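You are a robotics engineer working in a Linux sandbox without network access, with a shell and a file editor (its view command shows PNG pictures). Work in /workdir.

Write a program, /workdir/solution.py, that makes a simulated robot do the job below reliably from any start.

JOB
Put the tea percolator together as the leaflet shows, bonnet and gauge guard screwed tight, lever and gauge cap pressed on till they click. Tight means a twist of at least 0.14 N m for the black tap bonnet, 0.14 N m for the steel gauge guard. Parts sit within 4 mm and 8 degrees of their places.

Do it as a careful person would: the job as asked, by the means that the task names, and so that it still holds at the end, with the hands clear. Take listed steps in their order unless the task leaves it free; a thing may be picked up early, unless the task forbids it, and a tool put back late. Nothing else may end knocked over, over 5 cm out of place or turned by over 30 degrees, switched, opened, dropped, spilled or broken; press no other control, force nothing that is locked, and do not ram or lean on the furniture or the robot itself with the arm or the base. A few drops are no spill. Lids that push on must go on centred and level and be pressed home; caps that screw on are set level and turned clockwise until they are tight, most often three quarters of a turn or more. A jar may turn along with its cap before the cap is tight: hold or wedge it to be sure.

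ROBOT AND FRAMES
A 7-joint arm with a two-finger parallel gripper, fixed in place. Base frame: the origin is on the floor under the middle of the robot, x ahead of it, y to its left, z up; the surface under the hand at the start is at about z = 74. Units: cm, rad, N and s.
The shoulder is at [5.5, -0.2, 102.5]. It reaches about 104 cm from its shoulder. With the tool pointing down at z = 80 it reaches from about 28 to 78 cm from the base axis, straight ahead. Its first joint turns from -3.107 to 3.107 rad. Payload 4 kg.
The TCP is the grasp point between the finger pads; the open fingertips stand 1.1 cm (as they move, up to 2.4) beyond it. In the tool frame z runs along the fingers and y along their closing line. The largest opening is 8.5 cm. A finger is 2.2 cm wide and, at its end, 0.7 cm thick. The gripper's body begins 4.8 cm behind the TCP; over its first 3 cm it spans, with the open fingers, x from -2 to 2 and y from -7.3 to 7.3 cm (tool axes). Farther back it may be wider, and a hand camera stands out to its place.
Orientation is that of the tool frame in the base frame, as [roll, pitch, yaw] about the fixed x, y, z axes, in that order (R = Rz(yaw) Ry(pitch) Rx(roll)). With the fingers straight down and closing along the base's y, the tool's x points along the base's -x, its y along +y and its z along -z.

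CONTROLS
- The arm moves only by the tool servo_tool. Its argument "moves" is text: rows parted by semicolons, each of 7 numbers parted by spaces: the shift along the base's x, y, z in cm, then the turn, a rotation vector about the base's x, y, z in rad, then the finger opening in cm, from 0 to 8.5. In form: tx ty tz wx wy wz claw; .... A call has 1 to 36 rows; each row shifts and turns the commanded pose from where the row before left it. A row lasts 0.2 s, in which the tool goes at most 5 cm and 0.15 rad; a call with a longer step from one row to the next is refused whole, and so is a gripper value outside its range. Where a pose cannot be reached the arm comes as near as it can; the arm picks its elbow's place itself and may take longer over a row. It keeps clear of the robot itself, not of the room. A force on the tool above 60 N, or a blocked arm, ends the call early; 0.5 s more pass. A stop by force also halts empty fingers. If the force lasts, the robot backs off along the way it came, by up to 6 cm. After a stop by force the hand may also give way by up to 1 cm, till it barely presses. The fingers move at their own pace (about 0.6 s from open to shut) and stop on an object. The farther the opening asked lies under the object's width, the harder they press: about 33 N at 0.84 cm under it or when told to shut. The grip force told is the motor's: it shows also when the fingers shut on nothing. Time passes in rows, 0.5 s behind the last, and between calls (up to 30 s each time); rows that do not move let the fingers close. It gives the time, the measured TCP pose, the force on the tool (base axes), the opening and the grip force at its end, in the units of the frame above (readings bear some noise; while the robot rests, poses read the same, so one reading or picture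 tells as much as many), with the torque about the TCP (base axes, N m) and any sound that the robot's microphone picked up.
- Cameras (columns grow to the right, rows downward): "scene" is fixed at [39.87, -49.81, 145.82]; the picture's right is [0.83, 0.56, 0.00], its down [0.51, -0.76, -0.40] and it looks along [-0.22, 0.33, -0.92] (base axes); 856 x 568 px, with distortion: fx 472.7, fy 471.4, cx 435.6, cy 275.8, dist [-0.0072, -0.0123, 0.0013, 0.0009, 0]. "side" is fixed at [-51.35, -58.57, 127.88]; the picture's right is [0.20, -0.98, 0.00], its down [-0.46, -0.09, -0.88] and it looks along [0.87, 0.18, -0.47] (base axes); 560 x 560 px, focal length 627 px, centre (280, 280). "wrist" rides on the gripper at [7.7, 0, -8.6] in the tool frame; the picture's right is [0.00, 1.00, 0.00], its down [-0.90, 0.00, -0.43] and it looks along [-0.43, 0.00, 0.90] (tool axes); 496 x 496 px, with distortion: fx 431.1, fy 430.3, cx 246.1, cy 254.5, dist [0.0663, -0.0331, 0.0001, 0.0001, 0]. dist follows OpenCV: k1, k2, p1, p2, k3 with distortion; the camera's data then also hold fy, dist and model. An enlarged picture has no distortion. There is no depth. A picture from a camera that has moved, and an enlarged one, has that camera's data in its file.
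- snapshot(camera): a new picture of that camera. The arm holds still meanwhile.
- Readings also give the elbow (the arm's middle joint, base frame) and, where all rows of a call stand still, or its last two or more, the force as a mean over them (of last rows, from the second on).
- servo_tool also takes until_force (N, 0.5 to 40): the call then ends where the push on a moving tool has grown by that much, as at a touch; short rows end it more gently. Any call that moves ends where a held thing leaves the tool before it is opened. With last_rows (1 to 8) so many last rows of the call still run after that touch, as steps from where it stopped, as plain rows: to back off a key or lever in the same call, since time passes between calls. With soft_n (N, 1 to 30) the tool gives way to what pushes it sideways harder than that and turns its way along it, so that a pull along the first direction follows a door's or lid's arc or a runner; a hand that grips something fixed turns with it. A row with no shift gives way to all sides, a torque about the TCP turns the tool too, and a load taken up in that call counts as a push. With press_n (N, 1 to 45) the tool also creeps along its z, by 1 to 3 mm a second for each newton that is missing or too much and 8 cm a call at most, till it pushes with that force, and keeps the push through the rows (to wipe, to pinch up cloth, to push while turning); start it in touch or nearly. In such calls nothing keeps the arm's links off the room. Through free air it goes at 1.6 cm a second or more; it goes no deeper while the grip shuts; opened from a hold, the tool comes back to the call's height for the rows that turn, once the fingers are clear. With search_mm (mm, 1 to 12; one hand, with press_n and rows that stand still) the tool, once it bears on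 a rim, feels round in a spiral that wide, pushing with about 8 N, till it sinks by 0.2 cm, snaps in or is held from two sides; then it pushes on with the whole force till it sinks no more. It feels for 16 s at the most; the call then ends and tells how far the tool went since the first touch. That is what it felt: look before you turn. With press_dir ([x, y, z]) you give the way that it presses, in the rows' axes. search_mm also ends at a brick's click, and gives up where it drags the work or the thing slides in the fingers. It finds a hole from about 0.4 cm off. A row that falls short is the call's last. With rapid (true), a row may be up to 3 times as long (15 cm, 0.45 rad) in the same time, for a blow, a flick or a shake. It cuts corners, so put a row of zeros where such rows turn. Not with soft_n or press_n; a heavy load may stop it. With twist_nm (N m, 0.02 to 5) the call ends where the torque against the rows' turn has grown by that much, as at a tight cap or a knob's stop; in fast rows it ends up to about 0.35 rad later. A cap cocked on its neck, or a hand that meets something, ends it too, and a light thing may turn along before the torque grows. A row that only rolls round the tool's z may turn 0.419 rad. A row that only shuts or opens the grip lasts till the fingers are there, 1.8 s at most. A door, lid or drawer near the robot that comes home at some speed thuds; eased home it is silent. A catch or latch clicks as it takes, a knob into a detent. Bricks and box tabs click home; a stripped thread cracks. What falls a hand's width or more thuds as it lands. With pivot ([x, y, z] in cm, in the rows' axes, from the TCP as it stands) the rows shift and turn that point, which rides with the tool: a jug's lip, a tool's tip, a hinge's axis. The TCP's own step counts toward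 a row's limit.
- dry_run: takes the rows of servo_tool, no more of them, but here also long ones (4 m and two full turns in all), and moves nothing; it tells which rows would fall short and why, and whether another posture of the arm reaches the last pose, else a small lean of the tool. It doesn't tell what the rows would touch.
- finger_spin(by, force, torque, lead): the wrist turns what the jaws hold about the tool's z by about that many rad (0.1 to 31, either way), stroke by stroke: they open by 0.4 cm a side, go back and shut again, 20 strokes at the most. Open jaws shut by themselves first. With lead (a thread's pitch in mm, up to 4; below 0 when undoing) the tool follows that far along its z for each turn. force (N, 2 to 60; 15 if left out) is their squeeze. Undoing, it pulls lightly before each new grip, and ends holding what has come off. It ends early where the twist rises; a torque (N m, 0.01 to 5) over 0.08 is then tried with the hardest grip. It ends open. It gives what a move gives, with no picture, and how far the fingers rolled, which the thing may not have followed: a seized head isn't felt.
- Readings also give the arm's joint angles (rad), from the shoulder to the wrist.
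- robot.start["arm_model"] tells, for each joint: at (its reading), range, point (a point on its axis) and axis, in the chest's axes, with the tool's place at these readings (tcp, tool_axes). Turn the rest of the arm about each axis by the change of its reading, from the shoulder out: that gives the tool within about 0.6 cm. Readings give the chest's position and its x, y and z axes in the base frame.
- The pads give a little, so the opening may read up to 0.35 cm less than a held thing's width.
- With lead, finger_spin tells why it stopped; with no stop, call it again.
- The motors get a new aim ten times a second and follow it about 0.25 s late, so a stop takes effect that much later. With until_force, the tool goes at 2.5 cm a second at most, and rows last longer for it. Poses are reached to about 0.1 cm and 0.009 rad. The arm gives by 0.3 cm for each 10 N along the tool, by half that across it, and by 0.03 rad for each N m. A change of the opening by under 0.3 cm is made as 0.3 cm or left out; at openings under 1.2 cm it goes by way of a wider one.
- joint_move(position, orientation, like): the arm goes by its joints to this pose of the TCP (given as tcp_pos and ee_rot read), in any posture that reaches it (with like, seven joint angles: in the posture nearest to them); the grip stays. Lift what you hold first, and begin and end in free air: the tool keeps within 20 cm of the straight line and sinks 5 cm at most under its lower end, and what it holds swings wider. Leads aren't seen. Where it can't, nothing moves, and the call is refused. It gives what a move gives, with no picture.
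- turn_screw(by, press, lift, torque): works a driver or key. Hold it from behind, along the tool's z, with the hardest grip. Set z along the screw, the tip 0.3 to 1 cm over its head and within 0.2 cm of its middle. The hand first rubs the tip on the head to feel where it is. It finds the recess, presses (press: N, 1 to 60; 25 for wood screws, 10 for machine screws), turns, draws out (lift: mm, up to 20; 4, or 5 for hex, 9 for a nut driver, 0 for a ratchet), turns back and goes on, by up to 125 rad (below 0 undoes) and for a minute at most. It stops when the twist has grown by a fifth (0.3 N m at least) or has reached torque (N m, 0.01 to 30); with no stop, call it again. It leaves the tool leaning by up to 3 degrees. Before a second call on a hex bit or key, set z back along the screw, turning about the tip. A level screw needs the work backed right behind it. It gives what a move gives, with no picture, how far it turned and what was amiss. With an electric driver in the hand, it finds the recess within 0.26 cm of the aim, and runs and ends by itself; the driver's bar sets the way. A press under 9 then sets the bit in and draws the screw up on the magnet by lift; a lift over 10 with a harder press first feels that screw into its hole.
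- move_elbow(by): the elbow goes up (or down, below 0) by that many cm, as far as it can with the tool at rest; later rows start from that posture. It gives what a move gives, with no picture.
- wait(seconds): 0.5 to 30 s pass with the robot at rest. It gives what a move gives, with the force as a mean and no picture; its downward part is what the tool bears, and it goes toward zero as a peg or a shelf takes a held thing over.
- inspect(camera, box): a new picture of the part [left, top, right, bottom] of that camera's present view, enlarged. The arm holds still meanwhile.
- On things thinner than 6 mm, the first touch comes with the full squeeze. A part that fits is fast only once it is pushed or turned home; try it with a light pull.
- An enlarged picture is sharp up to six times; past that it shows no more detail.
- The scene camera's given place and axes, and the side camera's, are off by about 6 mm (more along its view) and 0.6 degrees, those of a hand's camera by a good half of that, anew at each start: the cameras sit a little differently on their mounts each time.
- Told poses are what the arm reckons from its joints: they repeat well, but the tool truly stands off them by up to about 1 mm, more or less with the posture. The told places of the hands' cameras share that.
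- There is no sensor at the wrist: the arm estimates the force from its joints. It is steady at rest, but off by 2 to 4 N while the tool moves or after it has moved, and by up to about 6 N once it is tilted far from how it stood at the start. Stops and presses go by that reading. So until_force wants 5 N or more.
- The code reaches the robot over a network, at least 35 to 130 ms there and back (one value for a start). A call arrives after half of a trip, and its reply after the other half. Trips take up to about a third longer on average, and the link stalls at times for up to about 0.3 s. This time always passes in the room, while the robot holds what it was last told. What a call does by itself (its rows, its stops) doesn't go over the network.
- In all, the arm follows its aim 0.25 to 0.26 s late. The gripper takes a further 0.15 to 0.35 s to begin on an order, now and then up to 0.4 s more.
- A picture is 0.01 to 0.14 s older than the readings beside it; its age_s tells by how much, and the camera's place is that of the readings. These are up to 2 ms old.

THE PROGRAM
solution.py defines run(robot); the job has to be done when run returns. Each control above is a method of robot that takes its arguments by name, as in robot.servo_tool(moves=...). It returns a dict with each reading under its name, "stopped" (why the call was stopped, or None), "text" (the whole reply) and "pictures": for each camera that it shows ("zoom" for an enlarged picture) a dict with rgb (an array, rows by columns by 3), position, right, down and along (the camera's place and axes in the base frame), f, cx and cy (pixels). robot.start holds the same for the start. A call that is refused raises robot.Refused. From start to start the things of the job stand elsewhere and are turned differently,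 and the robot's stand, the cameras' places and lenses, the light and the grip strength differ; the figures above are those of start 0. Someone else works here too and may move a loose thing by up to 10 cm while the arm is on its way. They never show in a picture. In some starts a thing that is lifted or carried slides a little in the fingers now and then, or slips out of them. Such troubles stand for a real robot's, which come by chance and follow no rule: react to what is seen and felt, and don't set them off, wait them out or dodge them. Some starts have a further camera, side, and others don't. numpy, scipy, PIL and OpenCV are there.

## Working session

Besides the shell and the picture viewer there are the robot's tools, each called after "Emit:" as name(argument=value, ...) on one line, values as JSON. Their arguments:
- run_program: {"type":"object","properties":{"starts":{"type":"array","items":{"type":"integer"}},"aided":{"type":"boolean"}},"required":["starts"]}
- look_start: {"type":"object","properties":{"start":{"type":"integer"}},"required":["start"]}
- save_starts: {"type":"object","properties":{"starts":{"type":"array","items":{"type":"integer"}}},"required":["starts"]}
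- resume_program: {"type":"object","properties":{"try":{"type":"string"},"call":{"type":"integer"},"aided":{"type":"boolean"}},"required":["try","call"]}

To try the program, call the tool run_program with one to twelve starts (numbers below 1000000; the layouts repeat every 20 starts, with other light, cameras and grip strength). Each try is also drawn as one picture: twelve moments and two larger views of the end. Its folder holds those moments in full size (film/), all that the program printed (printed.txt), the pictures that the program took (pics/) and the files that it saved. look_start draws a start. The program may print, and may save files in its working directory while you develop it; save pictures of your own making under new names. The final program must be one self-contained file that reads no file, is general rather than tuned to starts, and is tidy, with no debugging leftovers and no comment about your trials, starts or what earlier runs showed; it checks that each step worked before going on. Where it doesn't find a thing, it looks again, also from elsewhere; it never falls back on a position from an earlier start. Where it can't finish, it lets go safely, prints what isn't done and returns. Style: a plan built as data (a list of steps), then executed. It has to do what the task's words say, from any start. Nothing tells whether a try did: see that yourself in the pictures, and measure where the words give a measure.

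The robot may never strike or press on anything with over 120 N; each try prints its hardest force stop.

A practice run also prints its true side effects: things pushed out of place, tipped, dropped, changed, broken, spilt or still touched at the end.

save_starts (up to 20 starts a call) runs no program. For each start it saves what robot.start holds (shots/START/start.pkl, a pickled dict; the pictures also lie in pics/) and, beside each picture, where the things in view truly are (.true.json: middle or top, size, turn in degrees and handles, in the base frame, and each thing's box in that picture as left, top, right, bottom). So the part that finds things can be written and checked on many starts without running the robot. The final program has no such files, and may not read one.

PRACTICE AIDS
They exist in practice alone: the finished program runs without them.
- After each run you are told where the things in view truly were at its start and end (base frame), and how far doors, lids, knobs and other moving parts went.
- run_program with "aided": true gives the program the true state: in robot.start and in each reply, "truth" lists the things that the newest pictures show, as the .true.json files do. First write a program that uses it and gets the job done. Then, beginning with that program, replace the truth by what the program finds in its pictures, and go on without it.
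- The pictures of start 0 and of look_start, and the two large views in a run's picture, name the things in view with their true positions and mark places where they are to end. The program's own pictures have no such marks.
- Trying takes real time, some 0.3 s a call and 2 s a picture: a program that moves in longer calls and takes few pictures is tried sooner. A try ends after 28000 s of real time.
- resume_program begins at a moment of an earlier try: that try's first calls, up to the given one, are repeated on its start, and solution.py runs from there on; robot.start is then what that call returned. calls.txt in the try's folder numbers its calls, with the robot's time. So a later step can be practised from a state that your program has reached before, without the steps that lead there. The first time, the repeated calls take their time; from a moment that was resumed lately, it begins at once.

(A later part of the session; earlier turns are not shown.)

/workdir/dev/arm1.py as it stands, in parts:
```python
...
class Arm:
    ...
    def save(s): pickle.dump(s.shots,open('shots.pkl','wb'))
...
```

Emit:
run_program(starts=[300,301,302,303,304,305,306,307,308,309])

```text
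start 300: the program ran to its end; ended at 1033 s after 521 calls; force stops 0; side effects: none; picture: runs/058_start300/film.png
truly, at the start (base frame, cm): tea percolator middle [30.8, -31.7, 85.2], turned -135.0 degrees; white valve cup middle [28.7, -55.0, 75.9], turned -134.0 degrees; brass plunger middle [9.9, -38.5, 77.2], turned -134.0 degrees; orange gauge seal middle [14.4, -69.5, 75.2], turned -134.0 degrees; clear gauge tube middle [5.7, -42.8, 78.7], turned -134.0 degrees; steel riser stem middle [-1.6, -51.0, 80.8], turned -134.0 degrees; steel tea basket middle [66.9, -15.4, 76.4], turned -135.0 degrees; steel basket cover middle [57.0, -25.3, 75.7], turned -135.0 degrees; percolator lid middle [49.6, -8.0, 76.8], turned -135.0 degrees; grey drip pan middle [18.0, -51.0, 75.4], turned -134.0 degrees; black tap bonnet middle [23.1, -60.1, 75.8], turned -134.0 degrees; red tap lever middle [18.8, -64.9, 77.5], turned -134.0 degrees; steel gauge guard middle [7.0, -53.0, 78.9], turned -134.0 degrees; blue gauge cap middle [2.4, -57.9, 75.9], turned -134.0 degrees; teal parts tray middle [12.7, -53.6, 75.1], turned -134.0 degrees; teal parts tray middle [54.5, -12.9, 74.7], turned -135.0 degrees
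truly, at the end (base frame, cm): tea percolator middle [30.8, -31.7, 85.2], turned -135.0 degrees; white valve cup middle [23.1, -23.9, 85.7], turned -134.0 degrees; brass plunger middle [23.0, -23.9, 87.8], turned -118.0 degrees; orange gauge seal middle [27.3, -28.3, 86.0], turned -133.0 degrees; clear gauge tube middle [27.3, -28.2, 91.1], turned -104.0 degrees; steel riser stem middle [35.6, -36.5, 88.4], turned -104.0 degrees; steel tea basket middle [35.6, -36.5, 91.5], turned -160.0 degrees; percolator lid middle [35.5, -36.6, 98.1], turned -165.0 degrees; grey drip pan middle [23.0, -23.9, 75.8], turned -135.0 degrees; black tap bonnet middle [23.1, -23.9, 86.6], turned 106.0 degrees; red tap lever middle [23.1, -23.9, 91.1], turned -135.0 degrees; steel gauge guard middle [27.4, -28.2, 89.3], turned -103.0 degrees; blue gauge cap middle [27.4, -28.2, 94.5], turned -104.0 degrees
drip pan: it has slipped out; trying again

start 301: the program ran to its end; ended at 825 s after 476 calls; force stops 0; side effects: none; picture: runs/058_start301/film.png
truly, at the start (base frame, cm): tea percolator middle [39.5, 9.0, 85.2], turned -90.0 degrees; white valve cup middle [54.5, -9.0, 75.9], turned -90.0 degrees; brass plunger middle [29.5, -10.0, 77.2], turned -90.0 degrees; orange gauge seal middle [54.2, -29.3, 75.2], turned -90.0 degrees; clear gauge tube middle [29.5, -16.0, 78.7], turned -90.0 degrees; steel riser stem middle [29.8, -27.0, 80.8], turned -90.0 degrees; steel tea basket middle [52.5, 44.0, 76.4], turned -90.0 degrees; steel basket cover middle [52.5, 30.0, 75.7], turned -90.0 degrees; percolator lid middle [35.0, 37.0, 76.8], turned -90.0 degrees; grey drip pan middle [44.0, -13.5, 75.4], turned -90.0 degrees; black tap bonnet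 middle [54.0, -16.5, 75.8], turned -90.0 degrees; red tap lever middle [54.2, -23.0, 77.5], turned -90.0 degrees; steel gauge guard middle [37.5, -22.5, 78.9], turned -90.0 degrees; blue gauge cap middle [37.5, -29.2, 75.9], turned -90.0 degrees; teal parts tray middle [42.0, 37.0, 74.7], turned -90.0 degrees
truly, at the end (base frame, cm): tea percolator middle [39.4, 8.9, 85.2], turned -90.0 degrees; white valve cup middle [28.5, 8.9, 85.7], turned -75.0 degrees; brass plunger middle [28.5, 8.9, 87.8], turned -45.0 degrees; orange gauge seal middle [34.6, 8.9, 86.0], turned -45.0 degrees; clear gauge tube middle [34.5, 8.9, 91.1], turned -45.0 degrees; steel riser stem middle [46.2, 9.1, 88.4], turned -30.0 degrees; steel tea basket middle [46.2, 9.0, 91.5], turned -120.0 degrees; steel basket cover middle [46.3, 9.0, 94.2], turned -105.0 degrees; percolator lid middle [46.2, 9.0, 98.1], turned -120.0 degrees; grey drip pan middle [28.5, 8.8, 75.8], turned -90.0 degrees; black tap bonnet middle [28.5, 8.9, 86.6], turned -15.0 degrees; red tap lever middle [28.5, 8.9, 91.1], turned -90.0 degrees; steel gauge guard middle [34.6, 8.9, 89.3], turned -43.0 degrees; blue gauge cap middle [34.6, 8.9, 94.5], turned -30.0 degrees

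start 302: the program ran to its end; ended at 776 s after 483 calls; force stops 0; side effects: none; picture: runs/058_start302/film.png
truly, at the start (base frame, cm): tea percolator middle [38.6, -40.4, 85.2], turned -132.0 degrees; white valve cup middle [35.7, -62.6, 75.9], turned -135.0 degrees; brass plunger middle [17.3, -45.6, 77.2], turned -135.0 degrees; orange gauge seal middle [21.2, -76.7, 75.2], turned -135.0 degrees; clear gauge tube middle [13.1, -49.8, 78.7], turned -135.0 degrees; steel riser stem middle [5.5, -57.8, 80.8], turned -135.0 degrees; steel tea basket middle [75.6, -20.9, 76.4], turned 51.0 degrees; steel basket cover middle [65.1, -32.1, 75.7], turned 25.0 degrees; percolator lid middle [56.7, -14.2, 76.8], turned -134.0 degrees; grey drip pan middle [25.1, -58.3, 75.4], turned -135.0 degrees; black tap bonnet middle [30.1, -67.5, 75.8], turned -135.0 degrees; red tap lever middle [25.6, -72.3, 77.5], turned -135.0 degrees; steel gauge guard middle [14.2, -60.1, 78.9], turned -135.0 degrees; blue gauge cap middle [9.4, -64.8, 75.9], turned -135.0 degrees; teal parts tray middle [19.8, -60.8, 75.1], turned -135.0 degrees
truly, at the end (base frame, cm): tea percolator middle [38.6, -40.3, 85.2], turned -133.0 degrees; white valve cup middle [30.6, -32.9, 85.7], turned -135.0 degrees; brass plunger middle [30.6, -32.8, 87.8], turned -120.0 degrees; orange gauge seal middle [35.0, -37.1, 86.0], turned -120.0 degrees; clear gauge tube middle [35.1, -37.0, 91.1], turned -119.0 degrees; steel riser stem middle [43.6, -44.9, 88.4], turned -105.0 degrees; steel tea basket middle [43.5, -44.9, 91.5], turned 21.0 degrees; percolator lid middle [43.7, -45.0, 98.1], turned -164.0 degrees; grey drip pan middle [30.6, -32.9, 75.8], turned -132.0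 degrees; black tap bonnet middle [30.5, -32.9, 86.6], turned -135.0 degrees; red tap lever middle [30.5, -32.9, 91.1], turned -132.0 degrees; steel gauge guard middle [35.0, -37.0, 89.3], turned -118.0 degrees; blue gauge cap middle [35.0, -37.0, 94.5], turned -120.0 degrees

start 303: the program ran to its end; ended at 803 s after 485 calls; force stops 0; side effects: none; picture: runs/058_start303/film.png
truly, at the start (base frame, cm): tea percolator middle [30.7, -39.2, 85.2], turned -135.0 degrees; white valve cup middle [28.6, -62.6, 75.9], turned -135.0 degrees; brass plunger middle [10.3, -45.6, 77.2], turned -135.0 degrees; orange gauge seal middle [14.1, -76.7, 75.2], turned -135.0 degrees; clear gauge tube middle [6.0, -49.9, 78.7], turned -135.0 degrees; steel riser stem middle [-1.6, -57.8, 80.8], turned -135.0 degrees; steel tea basket middle [67.5, -23.5, 76.4], turned -124.0 degrees; steel basket cover middle [54.0, -36.2, 75.7], turned 25.0 degrees; percolator lid middle [47.4, -16.3, 76.8], turned -135.0 degrees; grey drip pan middle [18.0, -58.3, 75.4], turned -135.0 degrees; black tap bonnet middle [23.0, -67.5, 75.8], turned -135.0 degrees; red tap lever middle [18.5, -72.3, 77.5], turned -135.0 degrees; steel gauge guard middle [7.1, -60.1, 78.9], turned -135.0 degrees; blue gauge cap middle [2.3, -64.8, 75.9], turned -135.0 degrees
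truly, at the end (base frame, cm): tea percolator middle [30.7, -39.2, 85.2], turned -135.0 degrees; white valve cup middle [23.1, -31.4, 85.7], turned -135.0 degrees; brass plunger middle [23.1, -31.5, 87.8], turned -122.0 degrees; orange gauge seal middle [27.4, -35.8, 86.0], turned -120.0 degrees; clear gauge tube middle [27.3, -35.9, 91.1], turned -105.0 degrees; steel riser stem middle [35.6, -44.0, 88.4], turned -105.0 degrees; steel tea basket middle [35.7, -44.0, 91.5], turned -139.0 degrees; percolator lid middle [35.6, -44.2, 98.1], turned -150.0 degrees; grey drip pan middle [23.2, -31.4, 75.8], turned -136.0 degrees; black tap bonnet middle [23.0, -31.4, 86.6], turned -74.0 degrees; red tap lever middle [23.0, -31.4, 91.1], turned -135.0 degrees; steel gauge guard middle [27.3, -35.8, 89.3], turned -104.0 degrees; blue gauge cap middle [27.3, -35.8, 94.5], turned -105.0 degrees

start 304: the program ran to its end; ended at 1078 s after 530 calls; force stops 0; side effects: none; picture: runs/058_start304/film.png
truly, at the start (base frame, cm): tea percolator middle [34.4, -42.7, 85.2], turned -133.0 degrees; white valve cup middle [32.2, -66.1, 75.9], turned -135.0 degrees; brass plunger middle [13.8, -49.1, 77.2], turned -135.0 degrees; orange gauge seal middle [17.6, -80.2, 75.2], turned -135.0 degrees; clear gauge tube middle [9.6, -53.4, 78.7], turned -135.0 degrees; steel riser stem middle [2.0, -61.4, 80.8], turned -135.0 degrees; steel tea basket middle [70.7, -22.4, 76.4], turned 85.0 degrees; steel basket cover middle [61.9, -35.5, 75.7], turned -129.0 degrees; percolator lid middle [52.7, -19.0, 76.8], turned -129.0 degrees; grey drip pan middle [21.6, -61.9, 75.4], turned -135.0 degrees; black tap bonnet middle [26.5, -71.1, 75.8], turned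 -135.0 degrees; red tap lever middle [22.1, -75.8, 77.5], turned -135.0 degrees; steel gauge guard middle [10.6, -63.6, 78.9], turned -135.0 degrees; blue gauge cap middle [5.9, -68.4, 75.9], turned -135.0 degrees
truly, at the end (base frame, cm): tea percolator middle [34.4, -42.7, 85.2], turned -133.0 degrees; white valve cup middle [26.6, -35.2, 85.7], turned -135.0 degrees; brass plunger middle [26.5, -35.1, 87.8], turned -121.0 degrees; orange gauge seal middle [30.9, -39.3, 86.0], turned -87.0 degrees; clear gauge tube middle [30.9, -39.4, 91.1], turned -120.0 degrees; steel riser stem middle [39.4, -47.4, 88.4], turned -105.0 degrees; steel tea basket middle [39.5, -47.5, 91.5], turned 69.0 degrees; percolator lid middle [39.5, -47.5, 98.1], turned -144.0 degrees; grey drip pan middle [26.5, -35.2, 75.8], turned -133.0 degrees; black tap bonnet middle [26.5, -35.2, 86.6], turned -120.0 degrees; red tap lever middle [26.5, -35.2, 91.1], turned -133.0 degrees; steel gauge guard middle [30.9, -39.4, 89.3], turned -120.0 degrees; blue gauge cap middle [30.9, -39.4, 94.5], turned -105.0 degrees
drip pan: it is not between the fingers; trying again

start 305: the program ran to its end; ended at 1073 s after 526 calls; force stops 0; side effects: none; picture: runs/058_start305/film.png
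truly, at the start (base frame, cm): tea percolator middle [39.5, -1.0, 85.2], turned -90.0 degrees; white valve cup middle [54.9, -18.9, 75.9], turned -90.0 degrees; brass plunger middle [29.9, -19.8, 77.2], turned -90.0 degrees; orange gauge seal middle [54.5, -39.2, 75.2], turned -90.0 degrees; clear gauge tube middle [29.9, -25.8, 78.7], turned -90.0 degrees; steel riser stem middle [30.2, -36.8, 80.8], turned -90.0 degrees; steel tea basket middle [53.0, 33.9, 76.4], turned -90.0 degrees; steel basket cover middle [53.8, 21.4, 75.7], turned -143.0 degrees; percolator lid middle [35.5, 26.9, 76.8], turned -90.0 degrees; grey drip pan middle [44.4, -23.3, 75.4], turned -90.0 degrees; black tap bonnet middle [54.4, -26.4, 75.8], turned -90.0 degrees; red tap lever middle [54.6, -32.9, 77.5], turned -90.0 degrees; steel gauge guard middle [37.9, -32.3, 78.9], turned -90.0 degrees; blue gauge cap middle [37.8, -39.0, 75.9], turned -90.0 degrees; teal parts tray middle [42.4, -28.8, 75.1], turned -90.0 degrees
truly, at the end (base frame, cm): tea percolator middle [39.4, -0.9, 85.2], turned -90.0 degrees; brass plunger middle [28.4, -0.8, 87.8], turned -60.0 degrees; clear gauge tube middle [34.5, -0.9, 91.1], turned -45.0 degrees; steel riser stem middle [46.1, -1.0, 88.4], turned -46.0 degrees; steel tea basket middle [46.1, -1.1, 91.5], turned -119.0 degrees; steel basket cover middle [46.1, -1.0, 94.2], turned -159.0 degrees; percolator lid middle [46.3, -0.9, 98.1], turned -135.0 degrees; grey drip pan middle [28.5, -0.8, 75.8], turned 90.0 degrees; black tap bonnet middle [28.4, -0.9, 86.6], turned -90.0 degrees; red tap lever middle [28.4, -0.9, 91.1], turned -89.0 degrees; steel gauge guard middle [34.5, -0.9, 89.3], turned -44.0 degrees; blue gauge cap middle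 [34.5, -0.9, 94.5], turned -45.0 degrees
drip pan: it is not between the fingers; trying again

start 306: the program ran to its end; ended at 1011 s after 542 calls; force stops 0; side effects: none; picture: runs/058_start306/film.png
truly, at the start (base frame, cm): tea percolator middle [39.5, -1.0, 85.2], turned -90.0 degrees; white valve cup middle [54.5, -19.0, 75.9], turned -90.0 degrees; brass plunger middle [29.5, -20.0, 77.2], turned -90.0 degrees; orange gauge seal middle [54.2, -39.3, 75.2], turned -90.0 degrees; clear gauge tube middle [29.5, -26.0, 78.7], turned -90.0 degrees; steel riser stem middle [29.8, -37.0, 80.8], turned -90.0 degrees; steel tea basket middle [52.8, 33.4, 76.4], turned -90.0 degrees; steel basket cover middle [54.1, 21.1, 75.7], turned -150.0 degrees; percolator lid middle [35.3, 26.2, 76.8], turned -90.0 degrees; grey drip pan middle [44.0, -23.5, 75.4], turned -90.0 degrees; black tap bonnet middle [54.0, -26.5, 75.8], turned -90.0 degrees; red tap lever middle [54.2, -33.0, 77.5], turned -90.0 degrees; steel gauge guard middle [37.5, -32.5, 78.9], turned -90.0 degrees; blue gauge cap middle [37.5, -39.2, 75.9], turned -90.0 degrees; teal parts tray middle [42.3, 26.3, 74.7], turned -90.0 degrees
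truly, at the end (base frame, cm): tea percolator middle [39.4, -0.8, 85.2], turned -91.0 degrees; white valve cup middle [28.5, -0.6, 85.7], turned -76.0 degrees; brass plunger middle [28.5, -0.6, 87.8], turned -60.0 degrees; orange gauge seal middle [34.6, -0.7, 86.0], turned -87.0 degrees; clear gauge tube middle [34.5, -0.8, 91.1], turned -44.0 degrees; steel riser stem middle [46.3, -0.9, 88.4], turned -30.0 degrees; steel tea basket middle [46.3, -0.9, 91.5], turned -114.0 degrees; percolator lid middle [46.3, -0.8, 98.1], turned -125.0 degrees; grey drip pan middle [28.5, -0.5, 75.8], turned -91.0 degrees; black tap bonnet middle [28.5, -0.6, 86.6], turned -76.0 degrees; red tap lever middle [28.5, -0.6, 91.1], turned -89.0 degrees; steel gauge guard middle [34.6, -0.7, 89.3], turned -45.0 degrees; blue gauge cap middle [34.6, -0.7, 94.5], turned -45.0 degrees
seal: it is not between the fingers; trying again

start 307: the program ran to its end; ended at 957 s after 539 calls; force stops 0; side effects: none; picture: runs/058_start307/film.png
truly, at the start (base frame, cm): tea percolator middle [29.0, -37.6, 85.2], turned -138.0 degrees; white valve cup middle [25.1, -59.0, 75.9], turned -135.0 degrees; brass plunger middle [6.7, -42.1, 77.2], turned -135.0 degrees; orange gauge seal middle [10.6, -73.2, 75.2], turned -135.0 degrees; clear gauge tube middle [2.5, -46.3, 78.7], turned -135.0 degrees; steel riser stem middle [-5.1, -54.3, 80.8], turned -135.0 degrees; steel tea basket middle [62.2, -19.1, 76.4], turned -134.0 degrees; steel basket cover middle [52.4, -29.1, 75.7], turned -134.0 degrees; percolator lid middle [44.8, -11.9, 76.8], turned -134.0 degrees; grey drip pan middle [14.5, -54.8, 75.4], turned -135.0 degrees; black tap bonnet middle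 [19.5, -64.0, 75.8], turned -135.0 degrees; red tap lever middle [15.0, -68.7, 77.5], turned -135.0 degrees; steel gauge guard middle [3.6, -56.6, 78.9], turned -135.0 degrees; blue gauge cap middle [-1.2, -61.3, 75.9], turned -135.0 degrees; teal parts tray middle [49.8, -16.8, 74.7], turned -134.0 degrees
truly, at the end (base frame, cm): tea percolator middle [28.9, -37.7, 85.2], turned -138.0 degrees; white valve cup middle [21.7, -29.6, 85.7], turned -120.0 degrees; brass plunger middle [21.6, -29.5, 87.8], turned -101.0 degrees; orange gauge seal middle [25.7, -34.1, 86.0], turned -105.0 degrees; clear gauge tube middle [25.7, -33.9, 91.1], turned -104.0 degrees; steel riser stem middle [33.6, -42.7, 88.4], turned -105.0 degrees; steel tea basket middle [33.6, -42.6, 91.5], turned -171.0 degrees; steel basket cover middle [33.5, -42.7, 94.2], turned -165.0 degrees; percolator lid middle [33.5, -42.8, 98.1], turned -180.0 degrees; grey drip pan middle [21.6, -29.5, 75.8], turned -138.0 degrees; black tap bonnet middle [21.6, -29.5, 86.6], turned -119.0 degrees; red tap lever middle [21.6, -29.5, 91.1], turned -137.0 degrees; steel gauge guard middle [25.7, -34.1, 89.3], turned -104.0 degrees; blue gauge cap middle [25.7, -34.1, 94.5], turned -105.0 degrees
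cover: it is not between the fingers; trying again

start 308: the program ran to its end; ended at 810 s after 484 calls; force stops 0; side effects: none; picture: runs/058_start308/film.png
truly, at the start (base frame, cm): tea percolator middle [27.2, -35.7, 85.2], turned -135.0 degrees; white valve cup middle [25.6, -58.6, 75.9], turned -135.0 degrees; brass plunger middle [7.1, -41.8, 77.2], turned -135.0 degrees; orange gauge seal middle [11.1, -72.9, 75.2], turned -135.0 degrees; clear gauge tube middle [2.9, -46.0, 78.7], turned -135.0 degrees; steel riser stem middle [-4.6, -54.1, 80.8], turned -135.0 degrees; steel tea basket middle [60.1, -18.2, 76.4], turned 157.0 degrees; steel basket cover middle [51.3, -30.0, 75.7], turned -135.0 degrees; percolator lid middle [43.8, -12.7, 76.8], turned -135.0 degrees; grey drip pan middle [15.0, -54.4, 75.4], turned -135.0 degrees; black tap bonnet middle [20.0, -63.6, 75.8], turned -135.0 degrees; red tap lever middle [15.6, -68.4, 77.5], turned -135.0 degrees; steel gauge guard middle [4.0, -56.3, 78.9], turned -135.0 degrees; blue gauge cap middle [-0.7, -61.0, 75.9], turned -135.0 degrees; teal parts tray middle [9.7, -56.9, 75.1], turned -135.0 degrees; teal parts tray middle [48.8, -17.7, 74.7], turned -135.0 degrees
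truly, at the end (base frame, cm): tea percolator middle [27.2, -35.6, 85.2], turned -135.0 degrees; white valve cup middle [19.6, -27.8, 85.7], turned -135.0 degrees; brass plunger middle [19.6, -27.8, 87.8], turned -121.0 degrees; orange gauge seal middle [23.8, -32.1, 86.0], turned -135.0 degrees; clear gauge tube middle [23.8, -32.3, 91.1], turned -105.0 degrees; steel riser stem middle [32.0, -40.4, 88.4], turned -105.0 degrees; steel tea basket middle [32.0, -40.4, 91.5], turned 127.0 degrees; steel basket cover middle [32.0, -40.4, 94.2], turned -150.0 degrees; percolator lid middle [32.0, -40.6, 98.1], turned -165.0 degrees; grey drip pan middle [19.5, -27.7, 75.8], turned -136.0 degrees; black tap bonnet middle [19.5, -27.8, 86.6], turned -134.0 degrees; red tap lever middle [19.5, -27.8, 91.1], turned -134.0 degrees; steel gauge guard middle [23.8, -32.1, 89.3], turned -103.0 degrees; blue gauge cap middle [23.8, -32.1, 94.5], turned -105.0 degrees

start 309: the program ran to its end; ended at 771 s after 470 calls; force stops 0; side effects: none; picture: runs/058_start309/film.png
truly, at the start (base frame, cm): tea percolator middle [30.7, -32.1, 85.2], turned -135.0 degrees; white valve cup middle [28.8, -55.2, 75.9], turned -132.0 degrees; brass plunger middle [9.4, -39.3, 77.2], turned -132.0 degrees; orange gauge seal middle [15.1, -70.2, 75.2], turned -132.0 degrees; clear gauge tube middle [5.4, -43.8, 78.7], turned -132.0 degrees; steel riser stem middle [-1.7, -52.3, 80.8], turned -132.0 degrees; steel tea basket middle [68.1, -13.0, 76.4], turned -84.0 degrees; steel basket cover middle [57.1, -25.4, 75.7], turned -135.0 degrees; percolator lid middle [49.8, -8.0, 76.8], turned -135.0 degrees; grey drip pan middle [17.9, -51.6, 75.4], turned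 -132.0 degrees; black tap bonnet middle [23.4, -60.5, 75.8], turned -132.0 degrees; red tap lever middle [19.3, -65.5, 77.5], turned -132.0 degrees; steel gauge guard middle [7.1, -54.0, 78.9], turned -132.0 degrees; blue gauge cap middle [2.7, -59.0, 75.9], turned -132.0 degrees; teal parts tray middle [12.8, -54.4, 75.1], turned -132.0 degrees
truly, at the end (base frame, cm): tea percolator middle [30.7, -32.1, 85.2], turned -135.0 degrees; white valve cup middle [23.0, -24.5, 85.7], turned -135.0 degrees; brass plunger middle [22.9, -24.5, 87.8], turned -115.0 degrees; orange gauge seal middle [27.3, -28.7, 86.0], turned -116.0 degrees; clear gauge tube middle [27.3, -28.7, 91.1], turned -102.0 degrees; steel riser stem middle [35.5, -36.9, 88.4], turned -102.0 degrees; steel tea basket middle [35.5, -36.9, 91.5], turned -114.0 degrees; steel basket cover middle [35.6, -36.8, 94.2], turned -151.0 degrees; percolator lid middle [35.7, -37.0, 98.1], turned -165.0 degrees; grey drip pan middle [23.0, -24.4, 75.8], turned -135.0 degrees; black tap bonnet middle [22.9, -24.4, 86.6], turned -71.0 degrees; red tap lever middle [22.9, -24.4, 91.1], turned -134.0 degrees; steel gauge guard middle [27.3, -28.7, 89.3], turned -102.0 degrees; blue gauge cap middle [27.3, -28.7, 94.5], turned -103.0 degrees
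```

View /workdir/runs/058_start305/film.png

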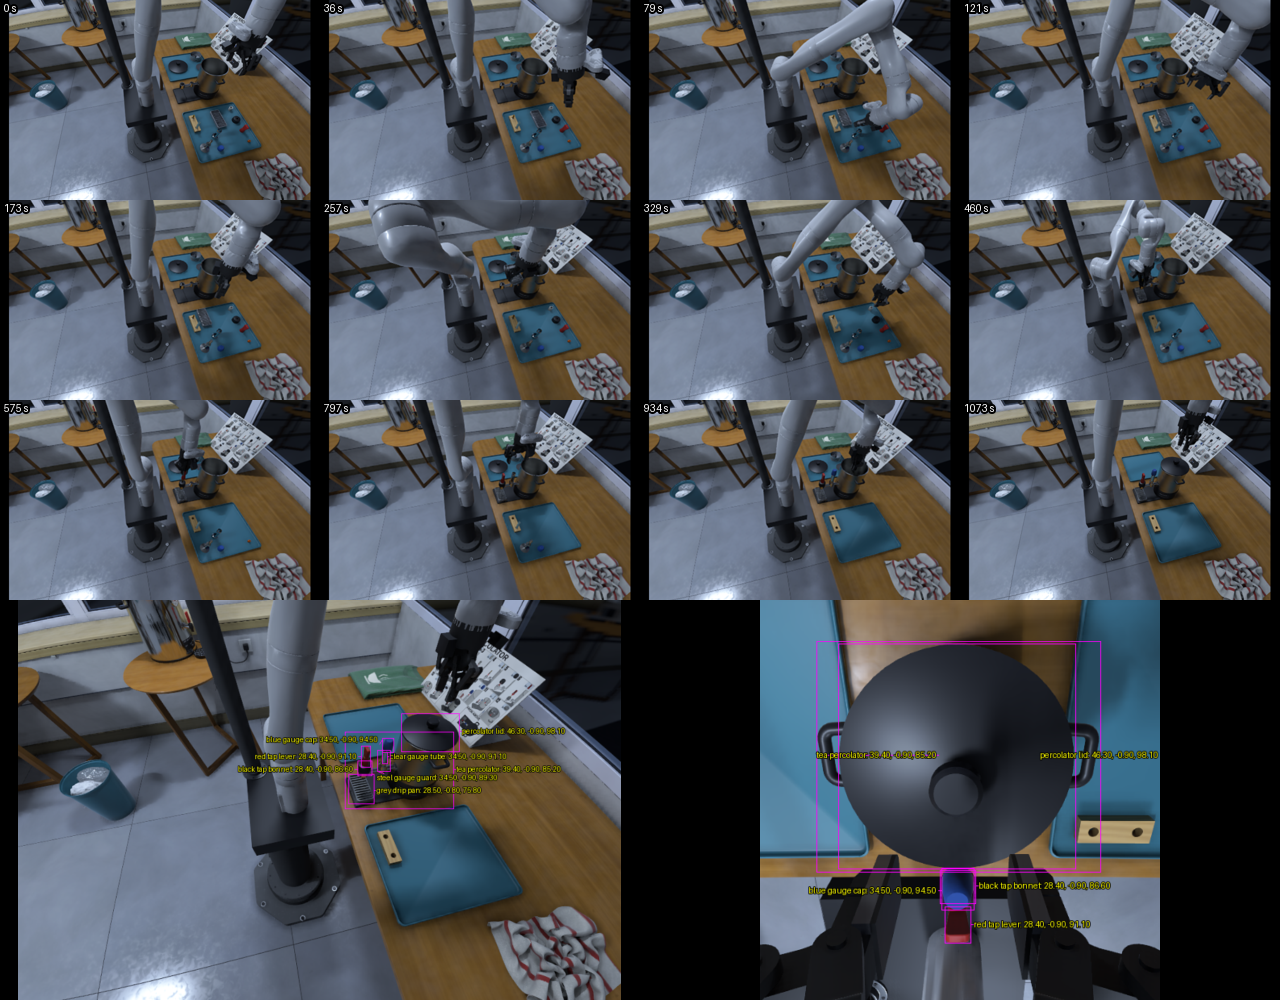

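View /workdir/runs/058_start300/film.png

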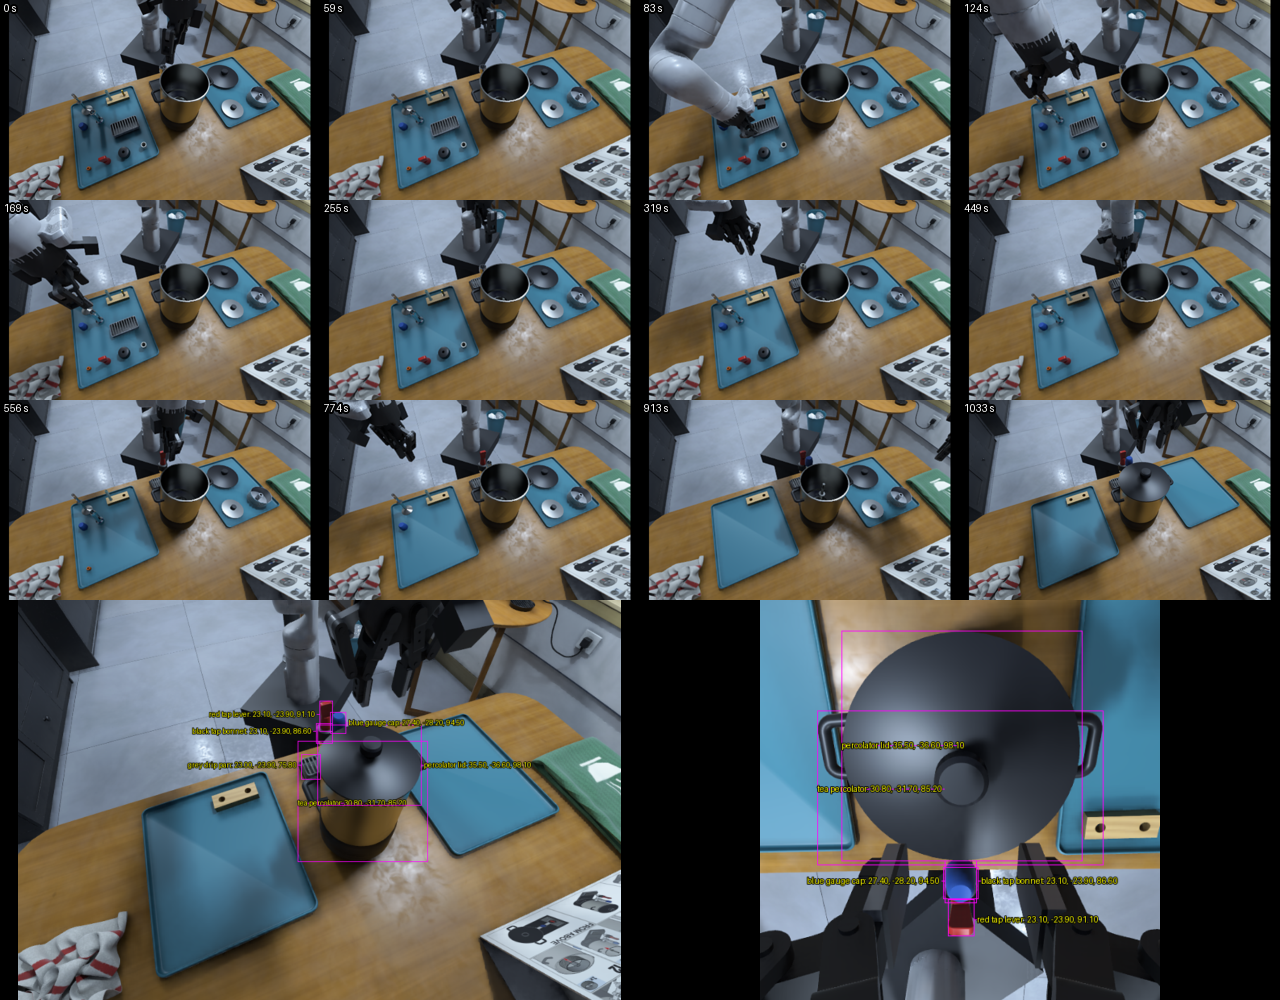

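```bash
cd /workdir; ls runs/058_start305 runs/058_start305/film; ls runs/058_start305/pics | wc -l; ls runs/058_start305/pics | grep png | sed -n 20,75p | tr '\n' ' '; sed -n 44,135p runs/058_start305/calls.txt | cut -c1-130
```

```text
runs/058_start305:
calls.txt
film
film.png
pics
printed.txt
solution.py

runs/058_start305/film:
00_0s.png
01_36s.png
02_79s.png
03_121s.png
04_173s.png
05_257s.png
06_329s.png
07_460s.png
08_575s.png
09_797s.png
10_934s.png
11_1073s.png
314
034_zoom.png 035_zoom.png 036_zoom.png 037_zoom.png 039_zoom.png 040_zoom.png 041_zoom.png 042_zoom.png 046_zoom.png 051_zoom.png 055_wrist.png 057_zoom.png 061_zoom.png 065_scene.png 069_wrist.png 073_zoom.png 080_zoom.png 086_zoom.png 090_zoom.png 091_zoom.png 092_zoom.png 093_zoom.png 095_zoom.png 096_zoom.png 097_zoom.png 098_zoom.png 102_zoom.png 108_zoom.png 113_zoom.png 118_zoom.png 123_zoom.png 126_wrist.png 129_zoom.png 131_zoom.png 138_zoom.png 149_zoom.png 150_zoom.png 154_zoom.png 155_zoom.png 156_zoom.png 157_zoom.png 159_zoom.png 160_zoom.png 161_zoom.png 162_zoom.png 165_zoom.png 170_zoom.png 173_wrist.png 176_zoom.png 179_zoom.png 184_wrist.png 187_zoom.png 192_zoom.png 196_zoom.png 201_zoom.png 204_wrist.png 44 68.5 s inspect
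45 70.7 s servo_tool
46 73.7 s servo_tool
47 73.7 s snapshot
48 75.7 s servo_tool
49 75.8 s inspect
50 79.0 s servo_tool
51 80.0 s servo_tool
52 80.0 s inspect
53 81.4 s servo_tool
54 82.8 s servo_tool
55 83.5 s servo_tool
56 83.6 s snapshot
57 85.5 s servo_tool
58 89.1 s servo_tool
59 89.2 s snapshot
60 91.9 s servo_tool
61 99.3 s servo_tool
62 99.3 s inspect
63 101.0 s servo_tool
64 104.6 s servo_tool
65 112.0 s servo_tool
66 113.0 s servo_tool
67 113.1 s inspect
68 114.9 s servo_tool
69 121.3 s servo_tool
70 128.7 s servo_tool
71 128.7 s inspect
72 143.7 s servo_tool
73 147.7 s servo_tool
74 147.7 s inspect
75 147.9 s inspect
76 148.1 s inspect
77 148.2 s inspect
78 149.7 s servo_tool
79 149.8 s inspect
80 149.9 s inspect
81 150.1 s inspect
82 150.2 s inspect
83 163.4 s servo_tool
84 171.0 s servo_tool
85 171.1 s inspect
86 172.8 s servo_tool
87 176.4 s servo_tool
88 183.8 s servo_tool
89 183.9 s inspect
90 185.7 s servo_tool
91 192.1 s servo_tool
92 199.5 s servo_tool
93 199.5 s inspect
94 211.3 s servo_tool
95 213.5 s servo_tool
96 216.9 s servo_tool
97 217.0 s inspect
98 218.0 s servo_tool
99 223.0 s servo_tool
100 226.4 s servo_tool
101 226.5 s inspect
102 228.8 s servo_tool
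103 234.2 s servo_tool
104 234.2 s snapshot
105 242.6 s servo_tool
106 242.7 s inspect
107 245.9 s servo_tool
108 245.9 s inspect
109 248.1 s servo_tool
110 249.9 s servo_tool
111 251.8 s servo_tool
112 256.8 s servo_tool
113 265.6 s servo_tool
114 265.6 s inspect
115 269.1 s servo_tool
116 273.5 s servo_tool
117 274.9 s servo_tool
118 276.7 s servo_tool
119 277.4 s servo_tool
120 278.4 s servo_tool
121 280.3 s servo_tool
122 281.7 s servo_tool
123 287.3 s servo_tool
124 287.4 s inspect
125 287.5 s inspect
126 289.1 s servo_tool
127 292.5 s servo_tool
128 292.5 s inspect
129 292.7 s inspect
130 292.8 s inspect
131 292.9 s inspect
132 294.2 s servo_tool
133 294.2 s inspect
134 294.4 s inspect
135 294.5 s inspect
```

```bash
cd /workdir; python3 - <<'E'
from PIL import Image
import glob
fs=['046','051','108','113','118','129','131','149']
ims=[Image.open(f'runs/058_start305/pics/{f}_zoom.png').resize((400,400)) for f in fs]
o=Image.new('RGB',(1600,800))
for i,m in enumerate(ims): o.paste(m,(i%4*400,i//4*400))
o.save('dev/pan305.png')
E
ls dev/*.png | grep -i leaf; ls pics | head
```

```text
ka.png
m.png
m1.png
m_scene_0.png
m_scene_1.png
t.jpg
```

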